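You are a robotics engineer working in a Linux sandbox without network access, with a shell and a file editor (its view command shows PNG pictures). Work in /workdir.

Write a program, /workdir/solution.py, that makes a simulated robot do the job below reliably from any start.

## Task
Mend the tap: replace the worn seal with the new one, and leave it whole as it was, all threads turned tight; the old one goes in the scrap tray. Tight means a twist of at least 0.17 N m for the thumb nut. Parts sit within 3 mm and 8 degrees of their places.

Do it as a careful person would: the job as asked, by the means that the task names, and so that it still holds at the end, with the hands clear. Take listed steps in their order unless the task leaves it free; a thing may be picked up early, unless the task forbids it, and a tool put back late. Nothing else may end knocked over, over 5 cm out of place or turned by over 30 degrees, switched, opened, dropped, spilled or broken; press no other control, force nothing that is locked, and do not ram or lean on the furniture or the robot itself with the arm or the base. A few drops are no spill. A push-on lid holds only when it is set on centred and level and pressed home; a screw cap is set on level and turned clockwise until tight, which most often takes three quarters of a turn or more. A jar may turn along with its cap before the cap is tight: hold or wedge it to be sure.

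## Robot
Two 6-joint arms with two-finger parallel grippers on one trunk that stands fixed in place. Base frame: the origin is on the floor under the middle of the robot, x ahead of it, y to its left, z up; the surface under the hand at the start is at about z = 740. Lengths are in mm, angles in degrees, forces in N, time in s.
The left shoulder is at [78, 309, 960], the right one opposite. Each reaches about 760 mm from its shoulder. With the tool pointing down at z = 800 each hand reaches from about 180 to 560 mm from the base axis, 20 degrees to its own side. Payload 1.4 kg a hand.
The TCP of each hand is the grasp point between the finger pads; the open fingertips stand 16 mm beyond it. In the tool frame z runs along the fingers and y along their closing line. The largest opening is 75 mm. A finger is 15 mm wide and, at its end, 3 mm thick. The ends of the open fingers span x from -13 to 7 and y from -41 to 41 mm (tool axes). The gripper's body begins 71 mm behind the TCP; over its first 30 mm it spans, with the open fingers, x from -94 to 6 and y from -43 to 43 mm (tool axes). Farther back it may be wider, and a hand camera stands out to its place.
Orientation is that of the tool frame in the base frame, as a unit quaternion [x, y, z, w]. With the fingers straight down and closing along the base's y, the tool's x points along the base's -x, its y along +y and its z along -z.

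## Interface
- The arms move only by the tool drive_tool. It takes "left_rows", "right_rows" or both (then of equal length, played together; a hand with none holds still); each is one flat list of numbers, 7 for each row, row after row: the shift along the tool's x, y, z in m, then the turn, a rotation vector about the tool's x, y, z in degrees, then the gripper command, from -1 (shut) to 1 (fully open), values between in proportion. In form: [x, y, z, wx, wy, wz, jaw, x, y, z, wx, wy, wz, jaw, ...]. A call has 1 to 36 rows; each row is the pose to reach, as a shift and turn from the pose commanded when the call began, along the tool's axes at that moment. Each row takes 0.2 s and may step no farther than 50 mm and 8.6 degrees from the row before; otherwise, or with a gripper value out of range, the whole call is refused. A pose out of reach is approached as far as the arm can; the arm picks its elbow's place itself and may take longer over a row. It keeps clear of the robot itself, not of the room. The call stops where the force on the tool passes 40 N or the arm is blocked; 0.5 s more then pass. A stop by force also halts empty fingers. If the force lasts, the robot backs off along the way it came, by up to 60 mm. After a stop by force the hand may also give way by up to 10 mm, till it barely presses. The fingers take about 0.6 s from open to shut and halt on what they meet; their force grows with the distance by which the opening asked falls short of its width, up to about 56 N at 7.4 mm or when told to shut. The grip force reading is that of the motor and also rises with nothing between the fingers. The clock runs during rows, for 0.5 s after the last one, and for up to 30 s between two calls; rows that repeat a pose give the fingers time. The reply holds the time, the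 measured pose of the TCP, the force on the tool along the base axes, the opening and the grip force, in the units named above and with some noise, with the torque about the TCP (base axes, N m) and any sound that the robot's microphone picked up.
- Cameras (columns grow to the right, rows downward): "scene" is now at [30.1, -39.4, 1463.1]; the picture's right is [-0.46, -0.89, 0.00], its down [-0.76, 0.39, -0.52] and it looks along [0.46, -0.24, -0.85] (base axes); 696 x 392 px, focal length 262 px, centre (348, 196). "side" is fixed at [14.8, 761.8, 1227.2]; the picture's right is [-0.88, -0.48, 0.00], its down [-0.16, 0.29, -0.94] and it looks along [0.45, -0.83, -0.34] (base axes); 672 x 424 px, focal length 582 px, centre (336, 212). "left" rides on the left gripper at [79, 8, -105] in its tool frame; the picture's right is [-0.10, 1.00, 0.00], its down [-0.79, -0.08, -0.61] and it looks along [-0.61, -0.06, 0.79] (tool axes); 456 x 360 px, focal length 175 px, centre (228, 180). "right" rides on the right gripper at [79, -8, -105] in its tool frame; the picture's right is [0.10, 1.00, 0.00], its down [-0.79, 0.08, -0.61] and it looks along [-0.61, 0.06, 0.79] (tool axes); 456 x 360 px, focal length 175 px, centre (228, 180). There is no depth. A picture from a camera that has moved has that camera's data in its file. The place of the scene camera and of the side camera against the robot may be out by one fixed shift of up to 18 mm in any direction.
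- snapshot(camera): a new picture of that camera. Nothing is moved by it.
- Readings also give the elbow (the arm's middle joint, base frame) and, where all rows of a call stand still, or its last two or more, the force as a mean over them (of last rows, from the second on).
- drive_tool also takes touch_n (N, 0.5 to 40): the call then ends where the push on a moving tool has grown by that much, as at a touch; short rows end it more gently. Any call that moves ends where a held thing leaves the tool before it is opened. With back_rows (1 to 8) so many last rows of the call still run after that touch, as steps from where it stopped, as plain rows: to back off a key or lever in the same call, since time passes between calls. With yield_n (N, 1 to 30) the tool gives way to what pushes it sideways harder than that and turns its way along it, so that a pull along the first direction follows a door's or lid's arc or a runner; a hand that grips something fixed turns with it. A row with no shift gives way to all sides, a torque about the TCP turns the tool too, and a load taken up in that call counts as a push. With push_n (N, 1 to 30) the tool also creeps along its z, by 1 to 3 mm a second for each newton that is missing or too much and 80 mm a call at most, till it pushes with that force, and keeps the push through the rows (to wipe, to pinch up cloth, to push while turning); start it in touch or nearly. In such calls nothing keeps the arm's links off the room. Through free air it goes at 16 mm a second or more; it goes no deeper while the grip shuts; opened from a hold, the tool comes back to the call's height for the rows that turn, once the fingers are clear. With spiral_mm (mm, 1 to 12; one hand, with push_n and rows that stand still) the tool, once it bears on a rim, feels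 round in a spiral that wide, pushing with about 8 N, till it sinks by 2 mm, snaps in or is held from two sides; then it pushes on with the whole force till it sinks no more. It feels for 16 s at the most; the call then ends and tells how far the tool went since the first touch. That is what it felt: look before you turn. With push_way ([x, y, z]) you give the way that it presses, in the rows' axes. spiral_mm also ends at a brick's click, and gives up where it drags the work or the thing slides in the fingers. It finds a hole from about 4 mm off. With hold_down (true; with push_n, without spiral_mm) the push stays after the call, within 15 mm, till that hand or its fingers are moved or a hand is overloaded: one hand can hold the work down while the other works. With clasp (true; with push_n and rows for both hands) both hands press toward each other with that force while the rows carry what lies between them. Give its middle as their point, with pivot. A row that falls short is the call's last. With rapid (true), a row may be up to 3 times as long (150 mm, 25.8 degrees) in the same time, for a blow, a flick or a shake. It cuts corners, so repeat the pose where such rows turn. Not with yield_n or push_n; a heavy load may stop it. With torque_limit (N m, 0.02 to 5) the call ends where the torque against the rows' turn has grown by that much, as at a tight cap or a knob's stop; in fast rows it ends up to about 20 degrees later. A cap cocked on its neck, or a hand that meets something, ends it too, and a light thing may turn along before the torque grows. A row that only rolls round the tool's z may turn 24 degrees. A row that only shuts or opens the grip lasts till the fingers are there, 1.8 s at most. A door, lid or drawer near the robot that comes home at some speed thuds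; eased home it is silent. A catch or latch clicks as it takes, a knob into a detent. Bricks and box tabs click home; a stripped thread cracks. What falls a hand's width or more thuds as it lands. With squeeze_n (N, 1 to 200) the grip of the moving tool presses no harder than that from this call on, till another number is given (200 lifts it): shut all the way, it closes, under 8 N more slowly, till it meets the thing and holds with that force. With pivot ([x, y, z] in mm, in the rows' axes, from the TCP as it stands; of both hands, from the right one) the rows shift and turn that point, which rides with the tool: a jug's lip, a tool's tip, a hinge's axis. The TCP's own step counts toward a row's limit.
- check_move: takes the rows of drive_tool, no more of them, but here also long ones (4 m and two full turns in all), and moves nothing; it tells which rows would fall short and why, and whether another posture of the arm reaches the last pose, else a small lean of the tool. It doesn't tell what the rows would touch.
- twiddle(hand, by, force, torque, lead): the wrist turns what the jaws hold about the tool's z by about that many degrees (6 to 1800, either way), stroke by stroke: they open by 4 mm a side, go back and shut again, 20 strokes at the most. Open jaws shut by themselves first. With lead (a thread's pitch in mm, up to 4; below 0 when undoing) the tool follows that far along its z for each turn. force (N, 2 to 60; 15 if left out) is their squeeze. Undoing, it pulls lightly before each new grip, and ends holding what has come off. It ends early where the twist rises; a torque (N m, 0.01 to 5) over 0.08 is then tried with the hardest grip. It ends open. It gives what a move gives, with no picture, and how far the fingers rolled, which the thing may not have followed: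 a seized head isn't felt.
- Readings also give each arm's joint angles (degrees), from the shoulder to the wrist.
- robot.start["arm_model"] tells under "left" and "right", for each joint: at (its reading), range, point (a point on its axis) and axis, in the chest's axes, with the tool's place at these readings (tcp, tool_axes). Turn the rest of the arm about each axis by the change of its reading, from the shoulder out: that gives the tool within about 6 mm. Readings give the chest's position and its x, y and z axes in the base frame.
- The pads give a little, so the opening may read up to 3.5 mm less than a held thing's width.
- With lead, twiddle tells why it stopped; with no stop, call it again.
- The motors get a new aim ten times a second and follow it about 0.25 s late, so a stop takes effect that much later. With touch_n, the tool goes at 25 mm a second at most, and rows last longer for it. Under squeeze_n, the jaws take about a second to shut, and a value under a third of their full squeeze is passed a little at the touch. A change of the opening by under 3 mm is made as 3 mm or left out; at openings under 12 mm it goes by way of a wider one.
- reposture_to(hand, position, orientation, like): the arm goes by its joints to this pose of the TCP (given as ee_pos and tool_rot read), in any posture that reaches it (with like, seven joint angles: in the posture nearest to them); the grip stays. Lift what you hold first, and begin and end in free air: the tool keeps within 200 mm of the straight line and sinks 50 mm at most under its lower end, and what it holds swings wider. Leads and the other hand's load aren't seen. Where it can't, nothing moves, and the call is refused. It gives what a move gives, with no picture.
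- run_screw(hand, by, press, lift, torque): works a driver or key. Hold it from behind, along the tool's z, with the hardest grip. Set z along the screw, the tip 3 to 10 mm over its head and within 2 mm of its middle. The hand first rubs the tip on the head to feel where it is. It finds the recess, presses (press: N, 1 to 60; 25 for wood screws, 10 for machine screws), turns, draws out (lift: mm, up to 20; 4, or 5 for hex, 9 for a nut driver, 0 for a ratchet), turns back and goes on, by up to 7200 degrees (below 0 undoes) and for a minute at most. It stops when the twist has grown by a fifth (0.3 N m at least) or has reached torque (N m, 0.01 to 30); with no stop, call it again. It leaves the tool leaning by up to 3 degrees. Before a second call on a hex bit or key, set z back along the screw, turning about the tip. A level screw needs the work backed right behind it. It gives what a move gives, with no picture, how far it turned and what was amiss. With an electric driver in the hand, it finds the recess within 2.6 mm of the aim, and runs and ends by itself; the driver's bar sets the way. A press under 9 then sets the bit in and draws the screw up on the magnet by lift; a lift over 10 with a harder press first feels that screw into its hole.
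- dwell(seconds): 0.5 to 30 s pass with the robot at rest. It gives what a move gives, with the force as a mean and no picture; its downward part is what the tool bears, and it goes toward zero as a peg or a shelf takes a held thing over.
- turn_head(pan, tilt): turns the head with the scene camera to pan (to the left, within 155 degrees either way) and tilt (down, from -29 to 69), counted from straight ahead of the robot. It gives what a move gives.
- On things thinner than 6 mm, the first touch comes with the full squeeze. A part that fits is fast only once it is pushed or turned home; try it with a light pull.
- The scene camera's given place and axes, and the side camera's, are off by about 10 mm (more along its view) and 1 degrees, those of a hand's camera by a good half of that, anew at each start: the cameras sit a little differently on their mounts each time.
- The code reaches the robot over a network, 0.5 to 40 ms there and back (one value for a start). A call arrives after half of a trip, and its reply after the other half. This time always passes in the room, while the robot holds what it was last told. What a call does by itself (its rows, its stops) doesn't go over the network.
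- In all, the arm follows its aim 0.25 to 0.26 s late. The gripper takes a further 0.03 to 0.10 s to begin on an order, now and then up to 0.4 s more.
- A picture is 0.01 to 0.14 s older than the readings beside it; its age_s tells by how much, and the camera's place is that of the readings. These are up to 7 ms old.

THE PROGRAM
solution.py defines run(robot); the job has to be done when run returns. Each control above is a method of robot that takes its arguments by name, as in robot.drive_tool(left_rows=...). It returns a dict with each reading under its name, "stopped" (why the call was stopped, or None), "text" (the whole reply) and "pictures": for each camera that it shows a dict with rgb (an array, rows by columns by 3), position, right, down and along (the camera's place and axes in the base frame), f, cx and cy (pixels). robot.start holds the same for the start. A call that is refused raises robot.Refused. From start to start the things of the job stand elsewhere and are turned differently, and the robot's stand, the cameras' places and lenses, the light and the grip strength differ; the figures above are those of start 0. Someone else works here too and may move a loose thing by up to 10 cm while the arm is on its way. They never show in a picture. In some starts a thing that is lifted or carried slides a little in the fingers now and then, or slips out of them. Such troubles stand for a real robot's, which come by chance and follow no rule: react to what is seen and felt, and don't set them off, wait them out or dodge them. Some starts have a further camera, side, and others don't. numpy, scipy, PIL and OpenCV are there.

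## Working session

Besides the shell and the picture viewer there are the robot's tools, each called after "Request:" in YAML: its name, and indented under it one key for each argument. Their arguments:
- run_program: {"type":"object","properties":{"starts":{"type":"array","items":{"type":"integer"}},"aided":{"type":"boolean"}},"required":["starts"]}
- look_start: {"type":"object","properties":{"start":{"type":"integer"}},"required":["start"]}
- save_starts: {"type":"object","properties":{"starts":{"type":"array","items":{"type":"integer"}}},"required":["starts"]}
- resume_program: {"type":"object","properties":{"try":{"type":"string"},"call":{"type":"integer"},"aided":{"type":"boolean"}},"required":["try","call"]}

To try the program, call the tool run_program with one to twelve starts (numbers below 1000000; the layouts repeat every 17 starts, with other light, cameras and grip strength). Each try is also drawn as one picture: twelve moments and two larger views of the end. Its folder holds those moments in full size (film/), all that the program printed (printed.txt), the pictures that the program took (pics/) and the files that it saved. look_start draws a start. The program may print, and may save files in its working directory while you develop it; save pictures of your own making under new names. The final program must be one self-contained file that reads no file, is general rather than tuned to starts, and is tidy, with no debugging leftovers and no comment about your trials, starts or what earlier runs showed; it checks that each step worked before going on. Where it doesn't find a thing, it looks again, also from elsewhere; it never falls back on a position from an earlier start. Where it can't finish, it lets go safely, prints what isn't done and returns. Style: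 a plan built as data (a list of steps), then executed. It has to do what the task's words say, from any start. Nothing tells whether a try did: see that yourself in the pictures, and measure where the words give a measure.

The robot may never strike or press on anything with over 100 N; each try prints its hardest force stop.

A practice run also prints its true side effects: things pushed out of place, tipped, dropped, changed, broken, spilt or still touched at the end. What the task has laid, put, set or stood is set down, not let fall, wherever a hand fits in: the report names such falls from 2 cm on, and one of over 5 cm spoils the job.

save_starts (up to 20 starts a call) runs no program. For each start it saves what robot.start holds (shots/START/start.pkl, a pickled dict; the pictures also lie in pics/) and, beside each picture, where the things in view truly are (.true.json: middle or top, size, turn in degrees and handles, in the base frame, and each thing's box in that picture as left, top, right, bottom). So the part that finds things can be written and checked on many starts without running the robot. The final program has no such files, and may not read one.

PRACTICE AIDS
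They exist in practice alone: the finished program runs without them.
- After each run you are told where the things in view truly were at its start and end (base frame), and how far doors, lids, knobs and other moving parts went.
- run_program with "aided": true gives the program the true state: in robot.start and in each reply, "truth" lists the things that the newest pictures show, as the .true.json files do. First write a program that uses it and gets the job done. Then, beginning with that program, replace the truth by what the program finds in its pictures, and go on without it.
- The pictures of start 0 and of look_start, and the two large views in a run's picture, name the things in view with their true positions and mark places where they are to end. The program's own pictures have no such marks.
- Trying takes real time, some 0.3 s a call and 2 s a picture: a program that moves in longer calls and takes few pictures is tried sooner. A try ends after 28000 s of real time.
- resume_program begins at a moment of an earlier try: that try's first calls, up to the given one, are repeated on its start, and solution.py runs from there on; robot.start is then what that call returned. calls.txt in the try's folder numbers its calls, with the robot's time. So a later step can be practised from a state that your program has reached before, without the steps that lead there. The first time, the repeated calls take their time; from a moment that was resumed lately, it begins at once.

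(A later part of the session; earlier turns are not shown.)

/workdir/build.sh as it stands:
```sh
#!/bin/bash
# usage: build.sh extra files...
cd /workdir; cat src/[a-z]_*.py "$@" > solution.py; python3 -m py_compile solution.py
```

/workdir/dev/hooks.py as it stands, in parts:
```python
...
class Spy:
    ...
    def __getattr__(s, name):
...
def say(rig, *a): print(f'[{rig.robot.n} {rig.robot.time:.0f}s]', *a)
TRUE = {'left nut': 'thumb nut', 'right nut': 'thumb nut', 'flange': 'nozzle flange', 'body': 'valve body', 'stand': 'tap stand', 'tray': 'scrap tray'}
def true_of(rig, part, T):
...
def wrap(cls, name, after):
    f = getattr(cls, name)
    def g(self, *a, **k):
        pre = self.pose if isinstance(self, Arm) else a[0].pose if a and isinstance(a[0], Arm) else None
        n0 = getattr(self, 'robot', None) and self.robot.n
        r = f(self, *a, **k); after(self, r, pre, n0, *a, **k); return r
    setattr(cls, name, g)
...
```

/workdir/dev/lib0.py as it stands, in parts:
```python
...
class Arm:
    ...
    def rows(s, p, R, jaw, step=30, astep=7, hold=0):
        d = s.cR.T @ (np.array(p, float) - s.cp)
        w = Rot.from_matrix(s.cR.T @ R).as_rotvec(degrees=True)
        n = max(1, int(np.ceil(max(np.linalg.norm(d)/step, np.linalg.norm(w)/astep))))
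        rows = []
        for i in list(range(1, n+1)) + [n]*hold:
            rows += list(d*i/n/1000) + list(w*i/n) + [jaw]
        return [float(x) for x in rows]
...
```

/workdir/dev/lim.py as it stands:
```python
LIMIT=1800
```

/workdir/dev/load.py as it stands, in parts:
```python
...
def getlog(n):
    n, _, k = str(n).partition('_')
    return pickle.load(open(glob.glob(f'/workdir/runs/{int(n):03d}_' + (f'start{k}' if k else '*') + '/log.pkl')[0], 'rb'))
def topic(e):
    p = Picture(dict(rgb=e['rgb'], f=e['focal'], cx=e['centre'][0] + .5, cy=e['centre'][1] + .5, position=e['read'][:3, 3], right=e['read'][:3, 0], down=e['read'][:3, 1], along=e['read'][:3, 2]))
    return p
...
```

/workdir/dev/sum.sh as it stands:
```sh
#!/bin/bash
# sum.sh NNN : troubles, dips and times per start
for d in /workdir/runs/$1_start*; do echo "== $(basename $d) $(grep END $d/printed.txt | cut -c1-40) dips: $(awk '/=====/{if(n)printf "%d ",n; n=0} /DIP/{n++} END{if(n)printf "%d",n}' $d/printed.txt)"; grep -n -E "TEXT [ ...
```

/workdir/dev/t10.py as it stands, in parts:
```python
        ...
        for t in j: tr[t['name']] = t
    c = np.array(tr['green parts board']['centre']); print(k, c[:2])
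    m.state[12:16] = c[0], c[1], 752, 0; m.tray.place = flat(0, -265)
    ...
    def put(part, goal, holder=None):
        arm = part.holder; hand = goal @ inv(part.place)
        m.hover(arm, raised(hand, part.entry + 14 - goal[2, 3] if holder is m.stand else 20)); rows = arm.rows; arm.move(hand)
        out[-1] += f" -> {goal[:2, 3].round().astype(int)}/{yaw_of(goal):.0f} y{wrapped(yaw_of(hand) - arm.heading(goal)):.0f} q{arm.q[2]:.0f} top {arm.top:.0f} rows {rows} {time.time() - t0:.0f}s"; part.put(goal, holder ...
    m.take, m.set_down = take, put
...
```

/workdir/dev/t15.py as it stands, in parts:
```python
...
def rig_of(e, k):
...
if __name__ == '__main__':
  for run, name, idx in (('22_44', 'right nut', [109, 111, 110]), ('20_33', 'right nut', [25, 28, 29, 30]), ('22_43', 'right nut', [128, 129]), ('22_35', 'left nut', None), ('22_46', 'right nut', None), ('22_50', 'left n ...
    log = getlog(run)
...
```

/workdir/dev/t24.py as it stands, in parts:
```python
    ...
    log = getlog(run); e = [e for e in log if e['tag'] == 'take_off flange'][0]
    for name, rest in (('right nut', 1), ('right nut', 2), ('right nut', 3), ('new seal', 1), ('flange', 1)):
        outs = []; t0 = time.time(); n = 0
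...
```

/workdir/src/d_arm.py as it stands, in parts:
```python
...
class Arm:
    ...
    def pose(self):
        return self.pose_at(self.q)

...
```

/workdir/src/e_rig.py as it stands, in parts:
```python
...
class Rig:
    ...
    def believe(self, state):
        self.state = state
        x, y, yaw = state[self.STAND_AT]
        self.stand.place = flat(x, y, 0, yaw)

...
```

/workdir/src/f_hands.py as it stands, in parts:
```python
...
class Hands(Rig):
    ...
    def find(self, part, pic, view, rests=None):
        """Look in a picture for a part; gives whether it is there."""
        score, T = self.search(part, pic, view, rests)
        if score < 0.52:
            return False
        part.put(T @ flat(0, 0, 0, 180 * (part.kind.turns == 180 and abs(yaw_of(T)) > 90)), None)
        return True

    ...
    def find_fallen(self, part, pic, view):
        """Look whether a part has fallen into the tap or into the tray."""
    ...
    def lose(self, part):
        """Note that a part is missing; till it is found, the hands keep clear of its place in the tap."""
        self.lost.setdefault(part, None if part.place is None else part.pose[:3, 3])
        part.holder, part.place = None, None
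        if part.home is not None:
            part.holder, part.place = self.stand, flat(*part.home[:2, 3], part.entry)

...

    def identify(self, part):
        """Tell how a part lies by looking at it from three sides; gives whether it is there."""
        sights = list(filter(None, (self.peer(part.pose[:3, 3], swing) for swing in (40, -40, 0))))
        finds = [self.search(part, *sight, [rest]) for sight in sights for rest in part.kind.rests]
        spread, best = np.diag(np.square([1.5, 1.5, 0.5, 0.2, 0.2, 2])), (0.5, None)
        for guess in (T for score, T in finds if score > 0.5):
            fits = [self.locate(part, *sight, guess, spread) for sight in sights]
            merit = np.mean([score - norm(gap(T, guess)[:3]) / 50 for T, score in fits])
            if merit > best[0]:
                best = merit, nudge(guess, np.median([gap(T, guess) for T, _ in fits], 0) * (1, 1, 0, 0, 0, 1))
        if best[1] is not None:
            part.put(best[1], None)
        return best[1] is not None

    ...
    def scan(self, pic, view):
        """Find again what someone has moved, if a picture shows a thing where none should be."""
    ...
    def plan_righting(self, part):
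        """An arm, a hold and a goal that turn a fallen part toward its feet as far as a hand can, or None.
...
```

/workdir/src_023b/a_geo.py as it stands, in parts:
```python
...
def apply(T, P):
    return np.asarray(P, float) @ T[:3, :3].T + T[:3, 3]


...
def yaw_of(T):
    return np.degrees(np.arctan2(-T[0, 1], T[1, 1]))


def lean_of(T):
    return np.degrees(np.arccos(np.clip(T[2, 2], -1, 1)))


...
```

```bash
cd /workdir/dev && cat > t31.py <<'EOF'
from t15 import *
for run, name, idx in (('23_60', 'right nut', [29, 30, 31, 32]), ('23_59', 'left nut', [16, 17, 18, 19]), ('22_44', 'right nut', [109, 111, 110, 109]), ('20_33', 'right nut', [25, 28, 29, 30])):
    log = getlog(run); k = int(run[3:]); m = rig_of(log[idx[0]], k); p = m.parts[name]; t0 = time.time()
    p.place = None; m.lose(p); it = iter(idx)
    def peer(site, swing=0):
        e = log[next(it)]; n = rig_of(e, k)
        for a, b in zip(m.arms, n.arms): a.q, a.mount, a.opening = b.q, b.mount, b.opening
        m.believe(e['state'].copy()); pic = topic(e); before = m.tray.pose; m.scan(pic, e['view'])
        print('   tray', m.tray.pose[:3, 3].round(1), yaw_of(m.tray.pose).round(1)); return pic, e['view']
    m.peer = peer
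    s = peer(None); print(run, 'fallen', m.find_fallen(p, *s), 'find', m.find(p, *s, p.kind.rests), p.pose[:3, 3], lean_of(p.pose))
    print('   identify', m.identify(p), apply(p.pose, (0, 0, 8)), lean_of(p.pose), np.degrees(np.arctan2(p.pose[1, 2], p.pose[0, 2])), f'{time.time() - t0:.0f}s')
    tr = log[idx[-1]]['truth']; b = next(np.array(t['centre']) + (0, 0, 6) for e in log for t in e['truth'] or [] if t['name'] == 'green parts board')
    print('   true', [((np.array(t['centre']) - b).round(), t['tilt'], t['yaw']) for t in tr if t['name'] in ('thumb nut', 'scrap tray')])
    if p.tipped:
        t0 = time.time(); r = m.plan_righting(p)
        print('   plan', r and (r[0].side, 'skew', r[1][2, 1].round(2), 'yaw', yaw_of(p.pose @ r[1]).round(), 'tilts', round(180 - lean_of(p.pose @ r[1])), round(180 - lean_of(r[2] @ r[1])), 'goal', r[2][:3, 3], 'lean', round(lean_of(r[2]))), f'{time.time() - t0:.0f}s')
EOF
(python3 t31.py > /tmp/a.txt 2>&1 & python3 t24.py 23_53 23_61 > /tmp/b.txt 2>&1; wait; cat /tmp/a.txt /tmp/b.txt)
```

```text
   tray [  -2.1 -264.7    0. ] -2.5
23_60 fallen False find True [ -36.56 -221.39   16.18] 90.0
   tray [  -0.9 -290.6    0. ] 5.7
   tray [  -0.9 -290.6    0. ] 5.7
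   tray [  -0.9 -290.6    0. ] 5.7
   identify True [ -25.17 -222.57   12.18] 90.0 -20.717766220836864 13s
   true [(array([-93., 179.,   8.]), 0, -19.0), (array([ -26., -222.,   12.]), 90, -108.0), (array([  -1., -289.,   14.]), 0, -84.0)]
   plan ('right', 'skew', np.float64(-0.38), 'yaw', np.float64(2.0), 'tilts', 13, 13, 'goal', array([ -74.36, -203.32,   12.18]), 'lean', 90) 2s
   tray [  -2.9 -266.2    0. ] 1.9
23_59 fallen False find True [-87.93 130.77   0.  ] 0.0
   tray [  -2.9 -266.2    0. ] 1.9
   tray [  -2.9 -266.2    0. ] 1.9
   tray [  -2.9 -266.2    0. ] 1.9
   identify True [-87.39 129.78   8.  ] 180.0 -0.0073027783440490785 20s
   true [(array([-87., 129.,   8.]), 180, -89.0), (array([  0., -46., 101.]), 0, -90.0), (array([   0., -265.,   14.]), 0, -90.0)]
   plan ('left', 'skew', np.float64(-0.0), 'yaw', np.float64(-0.0), 'tilts', 38, 38, 'goal', array([-45.11, 216.91,  15.41]), 'lean', 104) 3s
   tray [  -1.4 -266.4    0. ] 0.5
22_44 fallen False find True [ -40.12 -100.52   12.18] 90.0
   tray [  -1.4 -266.4    0. ] 0.5
   tray [  -1.4 -266.4    0. ] 0.5
   tray [  -1.4 -266.4    0. ] 0.5
   identify True [-47.04 -97.75  12.18] 90.0 158.28897938593408 16s
   true [(array([ -2.,  47., 101.]), 0, -114.0), (array([-46., -99.,  10.]), 39, -7.0), (array([   0., -265.,   14.]), 0, -90.0)]
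   plan ('right', 'skew', np.float64(1.0), 'yaw', np.float64(68.0), 'tilts', 38, 13, 'goal', array([ -82.12, -207.25,   12.16]), 'lean', 90) 2s
   tray [  -2.  -266.9    0. ] -0.1
20_33 fallen False find True [  66.23 -151.65    4.23] 39.0
   tray [  -2.  -266.9    0. ] -0.1
   tray [  -2.  -266.9    0. ] -0.1
   tray [  -2.  -266.9    0. ] -0.1
   identify True [  70.54 -152.78    8.  ] 0.0 0.0 15s
   true [(array([-92., 179.,   8.]), 0, -110.0), (array([  73., -155.,    8.]), 180, 160.0), (array([   0., -265.,   14.]), 0, -90.0)]
23_53 right nut 39.0 [' l25/13>1', ' r13/13>18', ' r25/13>1', ' l25/13>1'] 2.3s
23_53 right nut 90.0 [' l38/38>14', ' r13/38>39 r38/0>1', ' r25/25>39 r25/13>1', ' r13/13>90 r38/38>14'] 2.2s
23_53 right nut 180.0 [' l38/38>104 l38/38>14', ' r38/38>104 r38/38>14', ' r38/38>104 r38/38>14', ' l38/38>104 l38/38>14'] 2.7s
23_53 new seal 90.0 [' l38/38>14', ' l13/13>90 l38/38>14', ' r13/38>39', ' l13/13>90 l38/38>14'] 2.2s
23_53 flange 106.0 [' l38/38>30', ' r38/38>30', ' r13/13>106 r13/13>106 r13/13>106 r13/13>106', ' l38/38>30'] 2.4s
23_61 right nut 39.0 [' r25/13>1', ' l25/13>1', ' l13/38>14', ' r38/13>18'] 2.4s
23_61 right nut 90.0 [' r38/13>44 r13/25>1', ' l25/25>90 l38/38>14', ' l25/13>90 l13/38>39 l38/0>1', ' l38/38>14'] 2.4s
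23_61 right nut 180.0 [' r38/38>104 r25/25>39 r25/13>1', ' l38/38>104 l38/38>14', ' r38/38>104 r25/25>39 r25/13>1', ' l38/38>104 l38/38>14'] 2.5s
23_61 new seal 90.0 [' l38/38>14', ' l38/38>14', ' l38/38>90 l38/38>14', ' l38/38>14'] 2.4s
23_61 flange 106.0 [' None@[  76. -173.]', ' r25/25>106 r25/25>106 r25/25>106 r25/25>106', ' l38/38>37', ' l38/38>30'] 2.7s
```

```bash
cd /workdir && cat > dev/drop.py <<'EOF'

# ======== practice: let each nut fall once on its way from the stud
DROP = []
wrap(Thread, 'undo', lambda th, r, pre, n0: DROP.append(int(np.random.default_rng(int(abs(th.arm.q.sum()) * 1000)).integers(7, 17))))
def dropping(s, **kw):
    key = next(k for k in kw if k.endswith('_rows')); rows = np.reshape(kw[key], (-1, 7))
    if not (DROP and len(rows) > 19): return Spy.__getattr__(s, 'drive_tool')(**kw)
    k = DROP.pop(); rows = rows[:k + 2].copy(); rows[k - 1:, 6] = -0.1; print('   FORCED DROP at row', k)
    Spy.__getattr__(s, 'drive_tool')(**{key: rows.ravel().tolist()})
    r = Spy.__getattr__(s, 'drive_tool')(**{key: [0.0] * 6 + [-1.0]}); r['stopped'] = 'forced drop'; return r
Spy.drive_tool = dropping
EOF
echo "LIMIT=2300" > dev/lim.py; ./build.sh dev/hooks.py dev/drop.py dev/lim.py
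```

```text
(no output)
```

Request:
run_program:
  starts: [68,69,71,72,75,76,77,78,79,84,85,94]
  aided: true

```text
start 68: the program ran to its end; ended at 789 s after 353 calls; force stops 0; side effects: none; picture: runs/024_start68/film.png
truly, at the start (base frame, mm): new seal middle [360.0, 120.0, 758.0], turned 81.0 degrees; valve body middle [466.0, -66.0, 819.0], turned -90.0 degrees; nozzle flange middle [472.0, -50.0, 865.0], turned -90.0 degrees; thumb nut middle [472.0, -4.0, 853.0], turned -90.0 degrees; thumb nut middle [472.0, -96.0, 853.0], turned -90.0 degrees; tap scrap top [472.0, -315.0, 756.0], turned -90.0 degrees; scrap tray middle [472.0, -315.0, 766.0], turned -90.0 degrees; tap stand middle [472.0, -50.0, 804.0], turned -90.0 degrees; green parts board middle [472.0, -50.0, 746.0], turned -90.0 degrees
truly, at the end (base frame, mm): 
                                                                                                                                                                                                                                                                                                                                                                                                                                                                                                                                                                                                                                                                                                                                                                                                                                                                                                                                                                                                                                                                                                                                                                                                                                                                                                                                                                                                                                                                                                                                                       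                                                                                                                                                                                                                                                                                                                                                                                                                                                                                                                                                                                                                                                                                                                                                                                                                                                                                                                                                                                                                                           .

start 69: the program ran to its end; ended at 1422 s after 725 calls; force stops 0; side effects: none; picture: runs/024_start69/film.png
truly, at the start (base frame, mm): new seal middle [377.0, 297.0, 758.0], turned 131.0 degrees; valve body middle [466.0, 84.0, 819.0], turned -90.0 degrees; nozzle flange middle [472.0, 100.0, 865.0], turned -90.0 degrees; thumb nut middle [472.0, 146.0, 853.0], turned -90.0 degrees; thumb nut middle [472.0, 54.0, 853.0], turned -90.0 degrees; tap scrap top [472.0, -165.0, 756.0], turned -90.0 degrees; tap stand middle [472.0, 100.0, 804.0], turned -90.0 degrees; scrap tray middle [472.0, -165.0, 766.0], turned -90.0 degrees; green parts board middle [472.0, 100.0, 746.0], turned -90.0 degrees
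truly, at the end (base frame, mm): new seal middle [472.0, 100.0, 804.0], turned 75.0 degrees; valve body middle [466.0, 84.0, 819.0], turned -90.0 degrees; nozzle flange middle [472.0, 101.0, 865.0], turned -89.0 degrees; thumb nut middle [471.0, 146.0, 853.0], turned -35.0 degrees; thumb nut middle [472.0, 54.0, 853.0], turned -88.0 degrees; worn seal middle [471.0, -173.0, 762.0], turned -105.0 degrees; tap scrap top [470.0, -170.0, 756.0], turned -92.0 degrees; scrap tray middle [470.0, -170.0, 766.0], turned -92.0 degrees; tap stand middle [472.0, 100.0, 804.0], turned -90.0 degrees; green parts board middle [472.0, 100.0, 746.0], turned -90.0 degrees
                                                                                                                                                                                                                                                                                                                                                                                                                                                                                                                                                                                                                                                                                                                                                                                                                                                                                                                                                                                                                                                                                                                                                                                                                                                                                                                                                                                                                                                                                                                                                                                                                                                                                                                                                                                                      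                                                                                                                                                                                                                                                                                                                                                                                                                                                                                                                                                                                                                                                                                                                                                                                            .

start 71: the program ran to its end; ended at 1437 s after 724 calls; force stops 0; side effects: none; picture: runs/024_start71/film.png
truly, at the start (base frame, mm): new seal middle [543.0, 260.0, 758.0], turned -7.0 degrees; valve body middle [466.0, 34.0, 819.0], turned -90.0 degrees; nozzle flange middle [472.0, 50.0, 865.0], turned -90.0 degrees; thumb nut middle [472.0, 96.0, 853.0], turned -90.0 degrees; thumb nut middle [472.0, 4.0, 853.0], turned -90.0 degrees; tap scrap top [472.0, -215.0, 756.0], turned -90.0 degrees; tap stand middle [472.0, 50.0, 804.0], turned -90.0 degrees; green parts board middle [472.0, 50.0, 746.0], turned -90.0 degrees; scrap tray middle [472.0, -215.0, 766.0], turned -90.0 degrees
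truly, at the end (base frame, mm): new seal middle [470.0, 51.0, 804.0], turned -49.0 degrees; valve body middle [465.0, 35.0, 819.0], turned -89.0 degrees; nozzle flange middle [471.0, 51.0, 865.0], turned -89.0 degrees; thumb nut middle [469.0, 97.0, 853.0], turned -126.0 degrees; thumb nut middle [472.0, 5.0, 853.0], turned -94.0 degrees; worn seal middle [474.0, -216.0, 762.0], turned -148.0 degrees; tap scrap top [472.0, -215.0, 756.0], turned -90.0 degrees; scrap tray middle [472.0, -215.0, 766.0], turned -90.0 degrees; tap stand middle [471.0, 51.0, 804.0], turned -89.0 degrees
                                                                                                                                                                                                                                                                                                                                                                                                                                                                                                                                                                                                                                                                                                                                                                                                                                                                                                                                                                                                                                                                                                                                                                                                                                                                                                                                                                                                                                                                                                                                                                                                                                                                                                                                                                                                                                                                               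                                                                                                                                                                                                                                                                                                                                                                                                                                                                                                                                                                                                                                                                                                                   .

start 72: the program ran to its end; ended at 1388 s after 690 calls; force stops 0; side effects: none; picture: runs/024_start72/film.png
truly, at the start (base frame, mm): new seal middle [496.0, 292.0, 758.0], turned -136.0 degrees; valve body middle [466.0, 84.0, 819.0], turned -90.0 degrees; nozzle flange middle [472.0, 100.0, 865.0], turned -90.0 degrees; thumb nut middle [472.0, 146.0, 853.0], turned -90.0 degrees; thumb nut middle [472.0, 54.0, 853.0], turned -90.0 degrees; tap scrap top [472.0, -165.0, 756.0], turned -90.0 degrees; tap stand middle [472.0, 100.0, 804.0], turned -90.0 degrees; green parts board middle [472.0, 100.0, 746.0], turned -90.0 degrees; scrap tray middle [472.0, -165.0, 766.0], turned -90.0 degrees
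truly, at the end (base frame, mm): new seal middle [469.0, 101.0, 804.0], turned 139.0 degrees; valve body middle [464.0, 86.0, 819.0], turned -88.0 degrees; nozzle flange middle [468.0, 102.0, 865.0], turned -87.0 degrees; thumb nut middle [467.0, 147.0, 853.0], turned -29.0 degrees; thumb nut middle [471.0, 55.0, 853.0], turned -140.0 degrees; worn seal middle [475.0, -166.0, 762.0], turned -129.0 degrees; tap scrap top [472.0, -165.0, 756.0], turned -90.0 degrees; scrap tray middle [472.0, -165.0, 766.0], turned -90.0 degrees; tap stand middle [469.0, 101.0, 804.0], turned -88.0 degrees; green parts board middle [472.0, 100.0, 746.0], turned -90.0 degrees
                                                                                                                                                                                                                                                                                                                                                                                                                                                                                                                                                                                                                                                                                                                                                                                                                                                                                                                                                                                                                                                                                                                                                                                                                                                                                                                                                                                                                                                                                                                                                                                                                                                                                                                                                                                                    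                                                                                                                                                                                                                                                                                                                                                                                                                                                                                                                                                                                                                                                                                                                                                                                              .

start 75: the program ran to its end; ended at 2300 s after 1511 calls; force stops 0; side effects: tap nut1 is still touched; picture: runs/024_start75/film.png
truly, at the start (base frame, mm): new seal middle [441.0, 214.0, 758.0], turned -37.0 degrees; valve body middle [416.0, -16.0, 819.0], turned -90.0 degrees; nozzle flange middle [422.0, 0.0, 865.0], turned -90.0 degrees; thumb nut middle [422.0, 46.0, 853.0], turned -90.0 degrees; thumb nut middle [422.0, -46.0, 853.0], turned -90.0 degrees; tap scrap top [422.0, -265.0, 756.0], turned -90.0 degrees; tap stand middle [422.0, 0.0, 804.0], turned -90.0 degrees; scrap tray middle [422.0, -265.0, 766.0], turned -90.0 degrees; green parts board middle [422.0, 0.0, 746.0], turned -90.0 degrees
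truly, at the end (base frame, mm): new seal middle [422.0, 0.0, 804.0], turned -81.0 degrees; valve body middle [417.0, -16.0, 819.0], turned -90.0 degrees; nozzle flange middle [423.0, -1.0, 865.0], turned -90.0 degrees; thumb nut middle [421.0, 46.0, 853.0], turned -101.0 degrees; thumb nut middle [408.0, -147.0, 760.0], turned -94.0 degrees; worn seal middle [426.0, -265.0, 762.0], turned -138.0 degrees; tap scrap top [423.0, -265.0, 756.0], turned -90.0 degrees; tap stand middle [422.0, 0.0, 804.0], turned -90.0 degrees; green parts board middle [422.0, 0.0, 746.0], turned -90.0 degrees; scrap tray middle [423.0, -265.0, 766.0], turned -90.0 degrees; tap leaflet middle [743.0, -63.0, 873.0], turned -86.0 degrees
                                                                                                                                                                                                                                                                                                                                                                                                                                                                                                                                                                                                                                                                                                                                                                                                                                                                                                                                                                                                                                                                                                                                                                                                                                                                                                                                                                                                                                                                                                                                                                                                                                                                                                                                         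                                                                                                                                                                                                                                                                                                                                                                                                                                                                                                                                                                                                                                                                                                                                                                                                                                                         .

start 76: the program ran to its end; ended at 1470 s after 779 calls; force stops 0; side effects: none; picture: runs/024_start76/film.png
truly, at the start (base frame, mm): new seal middle [418.0, 232.0, 758.0], turned 6.0 degrees; valve body middle [516.0, 34.0, 819.0], turned -90.0 degrees; nozzle flange middle [522.0, 50.0, 865.0], turned -90.0 degrees; thumb nut middle [522.0, 96.0, 853.0], turned -90.0 degrees; thumb nut middle [522.0, 4.0, 853.0], turned -90.0 degrees; tap scrap top [522.0, -215.0, 756.0], turned -90.0 degrees; tap stand middle [522.0, 50.0, 804.0], turned -90.0 degrees; green parts board middle [522.0, 50.0, 746.0], turned -90.0 degrees; scrap tray middle [522.0, -215.0, 766.0], turned -90.0 degrees
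truly, at the end (base frame, mm): new seal middle [522.0, 50.0, 804.0], turned -44.0 degrees; valve body middle [516.0, 34.0, 819.0], turned -90.0 degrees; nozzle flange middle [521.0, 49.0, 865.0], turned -91.0 degrees; thumb nut middle [522.0, 96.0, 853.0], turned -99.0 degrees; thumb nut middle [521.0, 4.0, 853.0], turned -67.0 degrees; worn seal middle [523.0, -216.0, 762.0], turned -98.0 degrees; tap scrap top [522.0, -215.0, 756.0], turned -90.0 degrees; scrap tray middle [522.0, -215.0, 766.0], turned -90.0 degrees
                                                                                                                                                                                                                                                                                                                                                                                                                                                                                                                                                                                                                                                                                                                                                                                                                                                                                                                                                                                                                                                                                                                                                                                                                                                                                                                                                                                                                                                                                                                                                                                                                                                                                                                                                                                                                                                                                                                                              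                                                                                                                                                                                                                                                                                                                                                                                                                                                                                                                                                                                                                                                    .

start 77: the program ran to its end; ended at 1448 s after 746 calls; force stops 0; side effects: none; picture: runs/024_start77/film.png
truly, at the start (base frame, mm): new seal middle [565.0, 325.0, 758.0], turned 72.0 degrees; valve body middle [516.0, 84.0, 819.0], turned -90.0 degrees; nozzle flange middle [522.0, 100.0, 865.0], turned -90.0 degrees; thumb nut middle [522.0, 146.0, 853.0], turned -90.0 degrees; thumb nut middle [522.0, 54.0, 853.0], turned -90.0 degrees; tap scrap top [522.0, -165.0, 756.0], turned -90.0 degrees; scrap tray middle [522.0, -165.0, 766.0], turned -90.0 degrees; tap stand middle [522.0, 100.0, 804.0], turned -90.0 degrees; green parts board middle [522.0, 100.0, 746.0], turned -90.0 degrees
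truly, at the end (base frame, mm): new seal middle [521.0, 100.0, 804.0], turned 15.0 degrees; valve body middle [516.0, 84.0, 819.0], turned -90.0 degrees; nozzle flange middle [522.0, 101.0, 865.0], turned -89.0 degrees; thumb nut middle [522.0, 54.0, 853.0], turned -12.0 degrees; thumb nut middle [521.0, 146.0, 853.0], turned -49.0 degrees; worn seal middle [524.0, -168.0, 762.0], turned -95.0 degrees; tap scrap top [522.0, -165.0, 756.0], turned -90.0 degrees; scrap tray middle [522.0, -165.0, 766.0], turned -90.0 degrees; tap stand middle [521.0, 100.0, 804.0], turned -90.0 degrees; green parts board middle [522.0, 100.0, 746.0], turned -90.0 degrees
                                                                                                                                                                                                                                                                                                                                                                                                                                                                                                                                                                                                                                                                                                                                                                                                                                                                                                                                                                                                                                                                                                                                                                                                                                                                                                                                                                                                                                                                                                                                                                                                                                                                                                                                                                                                       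                                                                                                                                                                                                                                                                                                                                                                                                                                                                                                                                                                                                                                                                                                                                                                                           .

start 78: the program ran to its end; ended at 1554 s after 726 calls; force stops 0; side effects: none; picture: runs/024_start78/film.png
truly, at the start (base frame, mm): new seal middle [449.0, 273.0, 758.0], turned -24.0 degrees; valve body middle [516.0, 34.0, 819.0], turned -90.0 degrees; nozzle flange middle [522.0, 50.0, 865.0], turned -90.0 degrees; thumb nut middle [522.0, 96.0, 853.0], turned -90.0 degrees; thumb nut middle [522.0, 4.0, 853.0], turned -90.0 degrees; tap scrap top [522.0, -215.0, 756.0], turned -90.0 degrees; tap stand middle [522.0, 50.0, 804.0], turned -90.0 degrees; green parts board middle [522.0, 50.0, 746.0], turned -90.0 degrees; scrap tray middle [522.0, -215.0, 766.0], turned -90.0 degrees
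truly, at the end (base frame, mm): new seal middle [520.0, 50.0, 804.0], turned -77.0 degrees; valve body middle [515.0, 34.0, 819.0], turned -90.0 degrees; nozzle flange middle [521.0, 50.0, 865.0], turned -89.0 degrees; thumb nut middle [520.0, 96.0, 853.0], turned -20.0 degrees; thumb nut middle [435.0, -66.0, 760.0], turned -25.0 degrees; worn seal middle [524.0, -215.0, 762.0], turned -147.0 degrees; tap scrap top [522.0, -215.0, 756.0], turned -90.0 degrees; scrap tray middle [522.0, -215.0, 766.0], turned -90.0 degrees; tap stand middle [520.0, 50.0, 804.0], turned -90.0 degrees
                                                                                                                                                                                                                                                                                                                                                                                                                                                                                                                                                                                                                                                                                                                                                                                                                                                                                                                                                                                                                                                                                                                                                                                                                                                                                                                                                                                                                                                                                                                                                                                                                                                                                                                                                                                                                                                                              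                                                                                                                                                                                                                                                                                                                                                                                                                                                                                                                                                                                                                                                                                                                    .

start 79: the program ran to its end; ended at 2288 s after 1353 calls; force stops 0; side effects: none; picture: runs/024_start79/film.png
truly, at the start (base frame, mm): new seal middle [424.0, 202.0, 758.0], turned -169.0 degrees; valve body middle [416.0, 34.0, 819.0], turned -90.0 degrees; nozzle flange middle [422.0, 50.0, 865.0], turned -90.0 degrees; thumb nut middle [422.0, 96.0, 853.0], turned -90.0 degrees; thumb nut middle [422.0, 4.0, 853.0], turned -90.0 degrees; tap scrap top [422.0, -215.0, 756.0], turned -90.0 degrees; scrap tray middle [422.0, -215.0, 766.0], turned -90.0 degrees; tap stand middle [422.0, 50.0, 804.0], turned -90.0 degrees; green parts board middle [422.0, 50.0, 746.0], turned -90.0 degrees; blue work t-shirt middle [605.0, 618.0, 784.0], its own corners (two of the hem, then the upper outer ends) [[699.0, 627.0, 745.0], [594.0, 599.0, 742.0], [685.0, 747.0, 752.0], [674.0, 558.0, 741.0]], the middle of its top edge [494.0, 650.0, 745.0], 12% lying open
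truly, at the end (base frame, mm): new seal middle [421.0, 51.0, 804.0], turned 157.0 degrees; valve body middle [415.0, 35.0, 819.0], turned -89.0 degrees; nozzle flange middle [422.0, 51.0, 865.0], turned -89.0 degrees; thumb nut middle [421.0, 97.0, 853.0], turned -84.0 degrees; thumb nut middle [422.0, 5.0, 853.0], turned -21.0 degrees; worn seal middle [423.0, -214.0, 762.0], turned -135.0 degrees; tap scrap top [422.0, -215.0, 756.0], turned -90.0 degrees; scrap tray middle [422.0, -215.0, 766.0], turned -90.0 degrees; tap stand middle [421.0, 51.0, 804.0], turned -89.0 degrees; green parts board middle [422.0, 50.0, 746.0], turned -90.0 degrees; blue work t-shirt middle [605.0, 618.0, 784.0], its own corners (two of the hem, then the upper outer ends) [[699.0, 627.0, 745.0], [594.0, 599.0, 742.0], [685.0, 747.0, 752.0], [674.0, 558.0, 741.0]], the middle of its top edge [494.0, 650.0, 745.0], 12% lying open
                                                                                                                                                                                                                                                                                                                                                                                                                                                                                                                                                                                                                                                                                                                                                                                                                                                                                                                                                                                                                                                                                                                                                                                                                                                                                                                                                                                                                                                                                                                               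                                                                                                                                                                                                                                                                                                                                                                                                                                                                                                                                                                                                                                                                                                                                                                                                                                                                                                                                                                                                                                                                   .

start 84: the program ran to its end; ended at 1288 s after 628 calls; force stops 0; side effects: none; picture: runs/024_start84/film.png
truly, at the start (base frame, mm): new seal middle [453.0, 295.0, 758.0], turned 57.0 degrees; valve body middle [416.0, 84.0, 819.0], turned -90.0 degrees; nozzle flange middle [422.0, 100.0, 865.0], turned -90.0 degrees; thumb nut middle [422.0, 146.0, 853.0], turned -90.0 degrees; thumb nut middle [422.0, 54.0, 853.0], turned -90.0 degrees; tap scrap top [422.0, -165.0, 756.0], turned -90.0 degrees; tap stand middle [422.0, 100.0, 804.0], turned -90.0 degrees; scrap tray middle [422.0, -165.0, 766.0], turned -90.0 degrees; green parts board middle [422.0, 100.0, 746.0], turned -90.0 degrees
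truly, at the end (base frame, mm): new seal middle [421.0, 100.0, 804.0], turned -3.0 degrees; valve body middle [415.0, 84.0, 819.0], turned -90.0 degrees; nozzle flange middle [422.0, 100.0, 865.0], turned -89.0 degrees; thumb nut middle [420.0, 146.0, 853.0], turned -17.0 degrees; thumb nut middle [422.0, 54.0, 853.0], turned -102.0 degrees; worn seal middle [425.0, -167.0, 762.0], turned -117.0 degrees; tap scrap top [422.0, -165.0, 756.0], turned -90.0 degrees; scrap tray middle [422.0, -165.0, 766.0], turned -90.0 degrees; tap stand middle [421.0, 100.0, 804.0], turned -89.0 degrees; green parts board middle [422.0, 100.0, 746.0], turned -90.0 degrees
                                                                                                                                                                                                                                                                                                                                                                                                                                                                                                                                                                                                                                                                                                                                                                                                                                                                                                                                                                                                                                                                                                                                                                                                                                                                                                                                                                                                                                                                                                                                                                                                                                                                                                                                                                                                     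                                                                                                                                                                                                                                                                                                                                                                                                                                                                                                                                                                                                                                                                                                                                                                                             .

start 85: the program ran to its end; ended at 793 s after 281 calls; force stops 0; side effects: none; picture: runs/024_start85/film.png
truly, at the start (base frame, mm): new seal middle [360.0, 120.0, 758.0], turned 81.0 degrees; valve body middle [467.0, -66.0, 819.0], turned -90.0 degrees; nozzle flange middle [472.0, -50.0, 865.0], turned -90.0 degrees; thumb nut middle [472.0, -4.0, 853.0], turned -90.0 degrees; thumb nut middle [472.0, -96.0, 853.0], turned -90.0 degrees; tap scrap top [472.0, -315.0, 756.0], turned -90.0 degrees; tap stand middle [472.0, -50.0, 804.0], turned -90.0 degrees; green parts board middle [472.0, -50.0, 746.0], turned -90.0 degrees; scrap tray middle [472.0, -315.0, 766.0], turned -90.0 degrees
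truly, at the end (base frame, mm): new seal middle [360.0, 120.0, 758.0], turned 81.0 degrees; valve body middle [466.0, -66.0, 819.0], turned -90.0 degrees; nozzle flange middle [471.0, -50.0, 865.0], turned -90.0 degrees; thumb nut middle [662.0, 161.0, 753.0], turned -60.0 degrees; thumb nut middle [472.0, -96.0, 853.0], turned -89.0 degrees; tap scrap top [472.0, -315.0, 756.0], turned -90.0 degrees; scrap tray middle [472.0, -315.0, 766.0], turned -90.0 degrees; blue work t-shirt middle [655.0, 518.0, 784.0], its own corners (two of the hem, then the upper outer ends) [[749.0, 527.0, 745.0], [644.0, 499.0, 742.0], [735.0, 647.0, 752.0], [724.0, 458.0, 741.0]], the middle of its top edge [544.0, 550.0, 745.0], 12% lying open; tap stand middle [471.0, -50.0, 804.0], turned -90.0 degrees
                                                                                                                                                                                                                                                                                                                                                                                                                                                                                                                                                                                                                                                                                                                                                                                                                                                                                                                                                                                                                                                                                                                                                                                                                                                                                                                                                                                                                                                                                                                                                                                                                                                              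                                                                                                                                                                                                                                                                                                                                                                                                                                                                                                                                                                                                                                                                                                                                                                                                                                                                                                                                    .

start 94: the program ran to its end; ended at 546 s after 232 calls; force stops 0; side effects: none; picture: runs/024_start94/film.png
truly, at the start (base frame, mm): new seal middle [565.0, 325.0, 758.0], turned 72.0 degrees; valve body middle [516.0, 84.0, 819.0], turned -90.0 degrees; nozzle flange middle [522.0, 100.0, 865.0], turned -90.0 degrees; thumb nut middle [522.0, 146.0, 853.0], turned -90.0 degrees; thumb nut middle [522.0, 54.0, 853.0], turned -90.0 degrees; tap scrap top [522.0, -165.0, 756.0], turned -90.0 degrees; scrap tray middle [522.0, -165.0, 766.0], turned -90.0 degrees; tap stand middle [522.0, 100.0, 804.0], turned -90.0 degrees; green parts board middle [522.0, 100.0, 746.0], turned -90.0 degrees
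truly, at the end (base frame, mm): new seal middle [565.0, 325.0, 758.0], turned 73.0 degrees; valve body middle [515.0, 83.0, 819.0], turned -91.0 degrees; nozzle flange middle [488.0, 324.0, 781.0], turned -90.0 degrees; thumb nut middle [484.0, 214.0, 760.0], turned -92.0 degrees; thumb nut middle [465.0, -38.0, 760.0], turned -55.0 degrees; tap scrap top [522.0, -165.0, 756.0], turned -90.0 degrees; scrap tray middle [522.0, -165.0, 766.0], turned -90.0 degrees; tap stand middle [521.0, 99.0, 804.0], turned -91.0 degrees; green parts board middle [522.0, 100.0, 746.0], turned -90.0 degrees
                                                                                                                                                                                                                                                                                                                                                                                                                                                                                                                                                                                                                                                                                                                                                                                                                                                                                                                                                                                                                                                                                                                                                                                                                                                                                                                                                                                                                                                                                                                                                                                                                                                                                                                                                                                                                                                                      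                                                                                                                                                                                                                                                                                                                                                                                                                                                                                                                                                                                                                                                                                                                            .
```

```bash
cd /workdir; dev/sum.sh 024 150 14 | grep -v "forced drop"
```

```text
== 024_start68 [353 789s] END real 1558 dips: 
114:   TEXT 109 heard: thud
479:   TEXT 298 heard: thud
567:unscrew the right nut: the fingers do not get round the right nut
570:unscrew the right nut: the right hand is held up
572:unscrew the right nut: the right hand is held up
574:unscrew the right nut: the right hand is held up
576:unscrew the right nut: the right hand is held up
578:clearing the right hand: the right hand is held up
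579:Not done unscrew right nut
== 024_start69 [725 1422s] END real 3184 dips: 1 1 1 1 3 
737:screw the right nut: the right nut is not where it was
== 024_start71 [724 1437s] END real 3122 dips: 1 1 1 1 1 
113:   TEXT 104 heard: thud
418:   TEXT 285 heard: thud
== 024_start72 [690 1388s] END real 3072 dips: 1 1 1 1 7 
108:   TEXT 96 heard: thud
265:   TEXT 190 heard: thud
608:screw the left nut: the left hand was stopped: stopped in row 7 (left hand): the held thing left the tool; the commanded pose is now the measured 
== 024_start75 [1511 2300s] END real 5633 dips: 1 1 1 10
110:   TEXT 101 heard: thud
261:   TEXT 188 heard: thud
649:screw the left nut: the left hand is held up
1111:screw the left nut: the left nut does not get tight
1285:screw the left nut: the left nut does not get tight
1457:screw the left nut: the left nut does not get tight
1630:screw the left nut: the left nut does not get tight
1786:SystemError: too long
== 024_start76 [779 1470s] END real 3400 dips: 3 3 2 1 1 
106:   TEXT 99 heard: thud
257:   TEXT 198 heard: thud
552:mount the new seal: the new seal does not go home
== 024_start77 [746 1448s] END real 3259 dips: 1 1 1 1 3 
111:   TEXT 108 heard: thud
271:   TEXT 217 heard: thud
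== 024_start78 [726 1554s] END real 3144 dips: 2 1 1 1 
109:   TEXT 101 heard: thud
261:   TEXT 200 heard: thud
336:   TEXT 232 heard: thud
337:unscrew the right nut: the left hand was stopped: stopped in row 28 (left hand): the held thing left the tool; the commanded pose is now the measu
456:   TEXT 287 heard: thud
457:take off the body: the left hand was stopped: stopped in row 28 (left hand): the held thing left the tool; the commanded pose is now the measured 
575:mount the new seal: the new seal jams
654:mount the body: the body is out of reach
887:screw the right nut: the right nut is not where it was
965:screw the right nut: the right nut is not where it was
1082:screw the right nut: the right nut is not where it was
1149:screw the right nut: the right nut is not where it was
== 024_start79 [1353 2288s] END real 5407 dips: 1 1 1 1 1
100:   TEXT 89 heard: thud
246:   TEXT 175 heard: thud
666:screw the right nut: the right nut is not where it was
1032:screw the right nut: the right nut does not get tight
1199:screw the right nut: the right nut does not get tight
1368:screw the right nut: the right nut does not get tight
1535:screw the right nut: the right nut does not get tight
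1702:screw the right nut: the right nut does not get tight
1705:Not done screw right nut
== 024_start84 [628 1288s] END real 3025 dips: 1 1 1 1 2 
105:   TEXT 97 heard: thud
255:   TEXT 193 heard: thud
== 024_start85 [281 793s] END real 1181 dips: 
111:   TEXT 100 heard: thud
191:unscrew the left nut: the left nut is nowhere to be seen
269:unscrew the left nut: the left nut is nowhere to be seen
348:unscrew the left nut: the left nut is nowhere to be seen
453:unscrew the left nut: the left nut is nowhere to be seen
532:unscrew the left nut: the left nut is nowhere to be seen
535:Not done unscrew left nut
== 024_start94 [232 546s] END real 1183 dips: 
99:   TEXT 90 heard: thud
255:   TEXT 189 heard: thud
354:take off the body: there is no way to put the body aside
358:take off the body: there is no way to put the body aside
361:take off the body: there is no way to put the body aside
364:take off the body: there is no way to put the body aside
367:take off the body: there is no way to put the body aside
370:take off the body: there is no way to put the body aside
372:Not done take_off body
```

```bash
cd /workdir && for d in runs/024_start*; do echo "== $d"; grep -E "FORCED|FOUND|RIGHTING" $d/printed.txt | cut -c1-150 | head -14; done
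```

```text
== runs/024_start68
   FORCED DROP at row 7
[122 260s] FOUND left nut [ -3.81 116.28  16.  ] lean 180 None true-est [-0.2 -0.3 -0. ] yaw 183 tilt 180
[122 260s] RIGHTING left nut 180 ('left', 'tilts', 38, 38, 'goal', array([-56.88, 232.47,  15.41]), 'lean', 104)
[158 350s] FOUND left nut [-50.11 234.7   12.18] lean 90 None true-est [-0.9 -0.3  0.8] yaw 248 tilt 90
[158 350s] RIGHTING left nut 90 ('left', 'tilts', 38, 38, 'goal', array([-59.24, 226.87,   1.59]), 'lean', 14)
[195 435s] FOUND left nut [-58.29 227.49   0.  ] lean 0 None true-est [ 0.3 -0.5  0. ] yaw 226 tilt 0
   FORCED DROP at row 12
[314 704s] FOUND right nut [-174.17 -308.42    4.  ] lean 180 None 
[314 704s] RIGHTING right nut 180 ('right', 'tilts', 38, 38, 'goal', array([ -91.05, -186.97,   15.41]), 'lean', 104)
== runs/024_start69
   FORCED DROP at row 8
   FORCED DROP at row 8
[204 461s] FOUND right nut [  75.68 -222.44    4.23] lean 39 None true-est [-1.6  3.5 -0.4] yaw 208 tilt 39
[204 461s] RIGHTING right nut 39 ('right', 'tilts', 25, 13, 'goal', array([ -90.06, -224.87,    0.07]), 'lean', 1)
[609 1158s] FOUND right nut [ -24.63 -154.76    0.  ] lean 0 None true-est [-0.4  1.8  0. ] yaw -23 tilt 0
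== runs/024_start71
   FORCED DROP at row 8
[117 249s] FOUND left nut [-22.09 110.39  12.18] lean 90 None true-est [-1.2  1.4  0.8] yaw 22 tilt 90
[117 249s] RIGHTING left nut 90 ('left', 'tilts', 13, 38, 'goal', array([-75.97, 189.8 ,   4.26]), 'lean', 39)
[153 328s] FOUND left nut [-74.69 190.07   4.23] lean 39 None true-est [ 0.8 -0.  -0.4] yaw 143 tilt 40
[153 328s] RIGHTING left nut 39 ('left', 'tilts', 25, 13, 'goal', array([-74.97, 195.14,   0.07]), 'lean', 1)
   FORCED DROP at row 14
[298 645s] FOUND right nut [  38.31 -130.84    0.  ] lean 0 None true-est [-0.3  2.8  0. ] yaw -32 tilt 0
== runs/024_start72
   FORCED DROP at row 12
[107 240s] FOUND left nut [-84.3  171.35   0.  ] lean 0 None true-est [ 0.3 -0.3  0. ] yaw 74 tilt 0
   FORCED DROP at row 13
[208 497s] FOUND right nut [-168.17 -222.85  -12.  ] lean 0 None true-est [2.2 2.8 0. ] yaw -74 tilt 0
[437 863s] FOUND left nut [-83.56 175.84   0.  ] lean 0 None true-est [ 0.6 -0.8  0. ] yaw 70 tilt 0
== runs/024_start75
   FORCED DROP at row 7
[115 255s] FOUND left nut [26.53 97.25  0.  ] lean 0 None true-est [-0.5 -1.2  0. ] yaw -64 tilt 180
   FORCED DROP at row 8
[200 477s] FOUND right nut [ -14.02 -147.82    0.  ] lean 0 None true-est [0.  0.8 0. ] yaw -4 tilt 0
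== runs/024_start76
   FORCED DROP at row 13
[111 236s] FOUND left nut [-42.47 148.54   0.  ] lean 0 None true-est [-0.5 -0.5  0. ] yaw -4 tilt 0
   FORCED DROP at row 14
[210 487s] FOUND right nut [ -49.   -125.58   -0.  ] lean 0 None true-est [-0.   0.6  0. ] yaw -9 tilt 0
== runs/024_start77
   FORCED DROP at row 9
[120 249s] FOUND left nut [-48.09 132.47   0.  ] lean 0 None true-est [ 0.1 -1.5  0. ] yaw 81 tilt 0
   FORCED DROP at row 16
[228 497s] FOUND right nut [ -52.63 -127.49   12.18] lean 90 None true-est [-0.4  0.5  0.8] yaw -6 tilt 90
[228 497s] RIGHTING right nut 90 ('left', 'tilts', 38, 38, 'goal', array([-74.92, 197.02,   1.59]), 'lean', 14)
[265 598s] FOUND right nut [-48.52 132.51   0.  ] lean 0 None true-est [ 0.5 -1.5  0. ] yaw 81 tilt 0
== runs/024_start78
   FORCED DROP at row 16
[112 253s] FOUND left nut [-93.75 151.53   0.  ] lean 0 None true-est [ 0.7 -0.5  0. ] yaw 65 tilt 0
   FORCED DROP at row 16
[212 499s] FOUND right nut [ -70.83 -140.95   12.18] lean 90 None true-est [-0.3  1.6  0.8] yaw -10 tilt 90
[212 499s] RIGHTING right nut 90 ('left', 'tilts', 38, 38, 'goal', array([-14.94, 257.02,   1.59]), 'lean', 14)
[241 585s] FOUND right nut [ 14.53 245.58   0.  ] lean 0 None true-est [-0.5 -0.6  0. ] yaw 110 tilt 180
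[299 696s] FOUND body [ -67.05 -112.12    0.  ] lean 0 None true-est [0.8 0.8 0. ] yaw 65 tilt 0
[436 908s] FOUND body [ -67.23 -113.67    0.  ] lean 0 None true-est [1.  2.3 0. ] yaw 65 tilt 0
[636 1276s] FOUND right nut [ 14.6  244.98  -0.  ] lean 0 None true-est [-0.6  0.   0. ] yaw 110 tilt 180
[650 1320s] FOUND right nut [ 14.47 245.07   0.  ] lean 0 None true-est [-0.5 -0.1  0. ] yaw 110 tilt 180
[691 1419s] FOUND right nut [ -88.67 -119.24    0.  ] lean 0 None true-est [1.7 3.2 0. ] yaw 65 tilt 180
[705 1467s] FOUND right nut [ -88.87 -119.1     0.  ] lean 0 None true-est [1.9 3.1 0. ] yaw 65 tilt 180
[719 1516s] FOUND right nut [ -89.03 -118.97    0.  ] lean 0 None true-est [2. 3. 0.] yaw 65 tilt 180
== runs/024_start79
   FORCED DROP at row 15
[100 233s] FOUND left nut [-80.42 168.6    0.  ] lean 0 None true-est [-0.6 -0.6  0. ] yaw 4 tilt 0
   FORCED DROP at row 10
[189 475s] FOUND right nut [ 17.22 -98.52   0.  ] lean 0 None true-est [-0.2  1.5  0. ] yaw -6 tilt 180
[489 1021s] FOUND right nut [ 17.35 -98.92   0.  ] lean 0 None true-est [-0.4  1.9  0. ] yaw -6 tilt 180
== runs/024_start84
   FORCED DROP at row 15
[108 237s] FOUND left nut [-94.89 180.84   0.  ] lean 0 None true-est [ 0.9 -0.8  0. ] yaw 88 tilt 0
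   FORCED DROP at row 15
[204 474s] FOUND right nut [ -74.32 -152.59    0.  ] lean 0 None true-est [0.3 1.6 0. ] yaw -24 tilt 0
== runs/024_start85
   FORCED DROP at row 15
== runs/024_start94
   FORCED DROP at row 8
[102 225s] FOUND left nut [-38.53 113.9    0.  ] lean 0 None true-est [0.5 0.1 0. ] yaw -2 tilt 0
   FORCED DROP at row 16
[202 475s] FOUND right nut [ -56.61 -137.97    0.  ] lean 0 None true-est [-1.4 -0.   0. ] yaw 35 tilt 0
```

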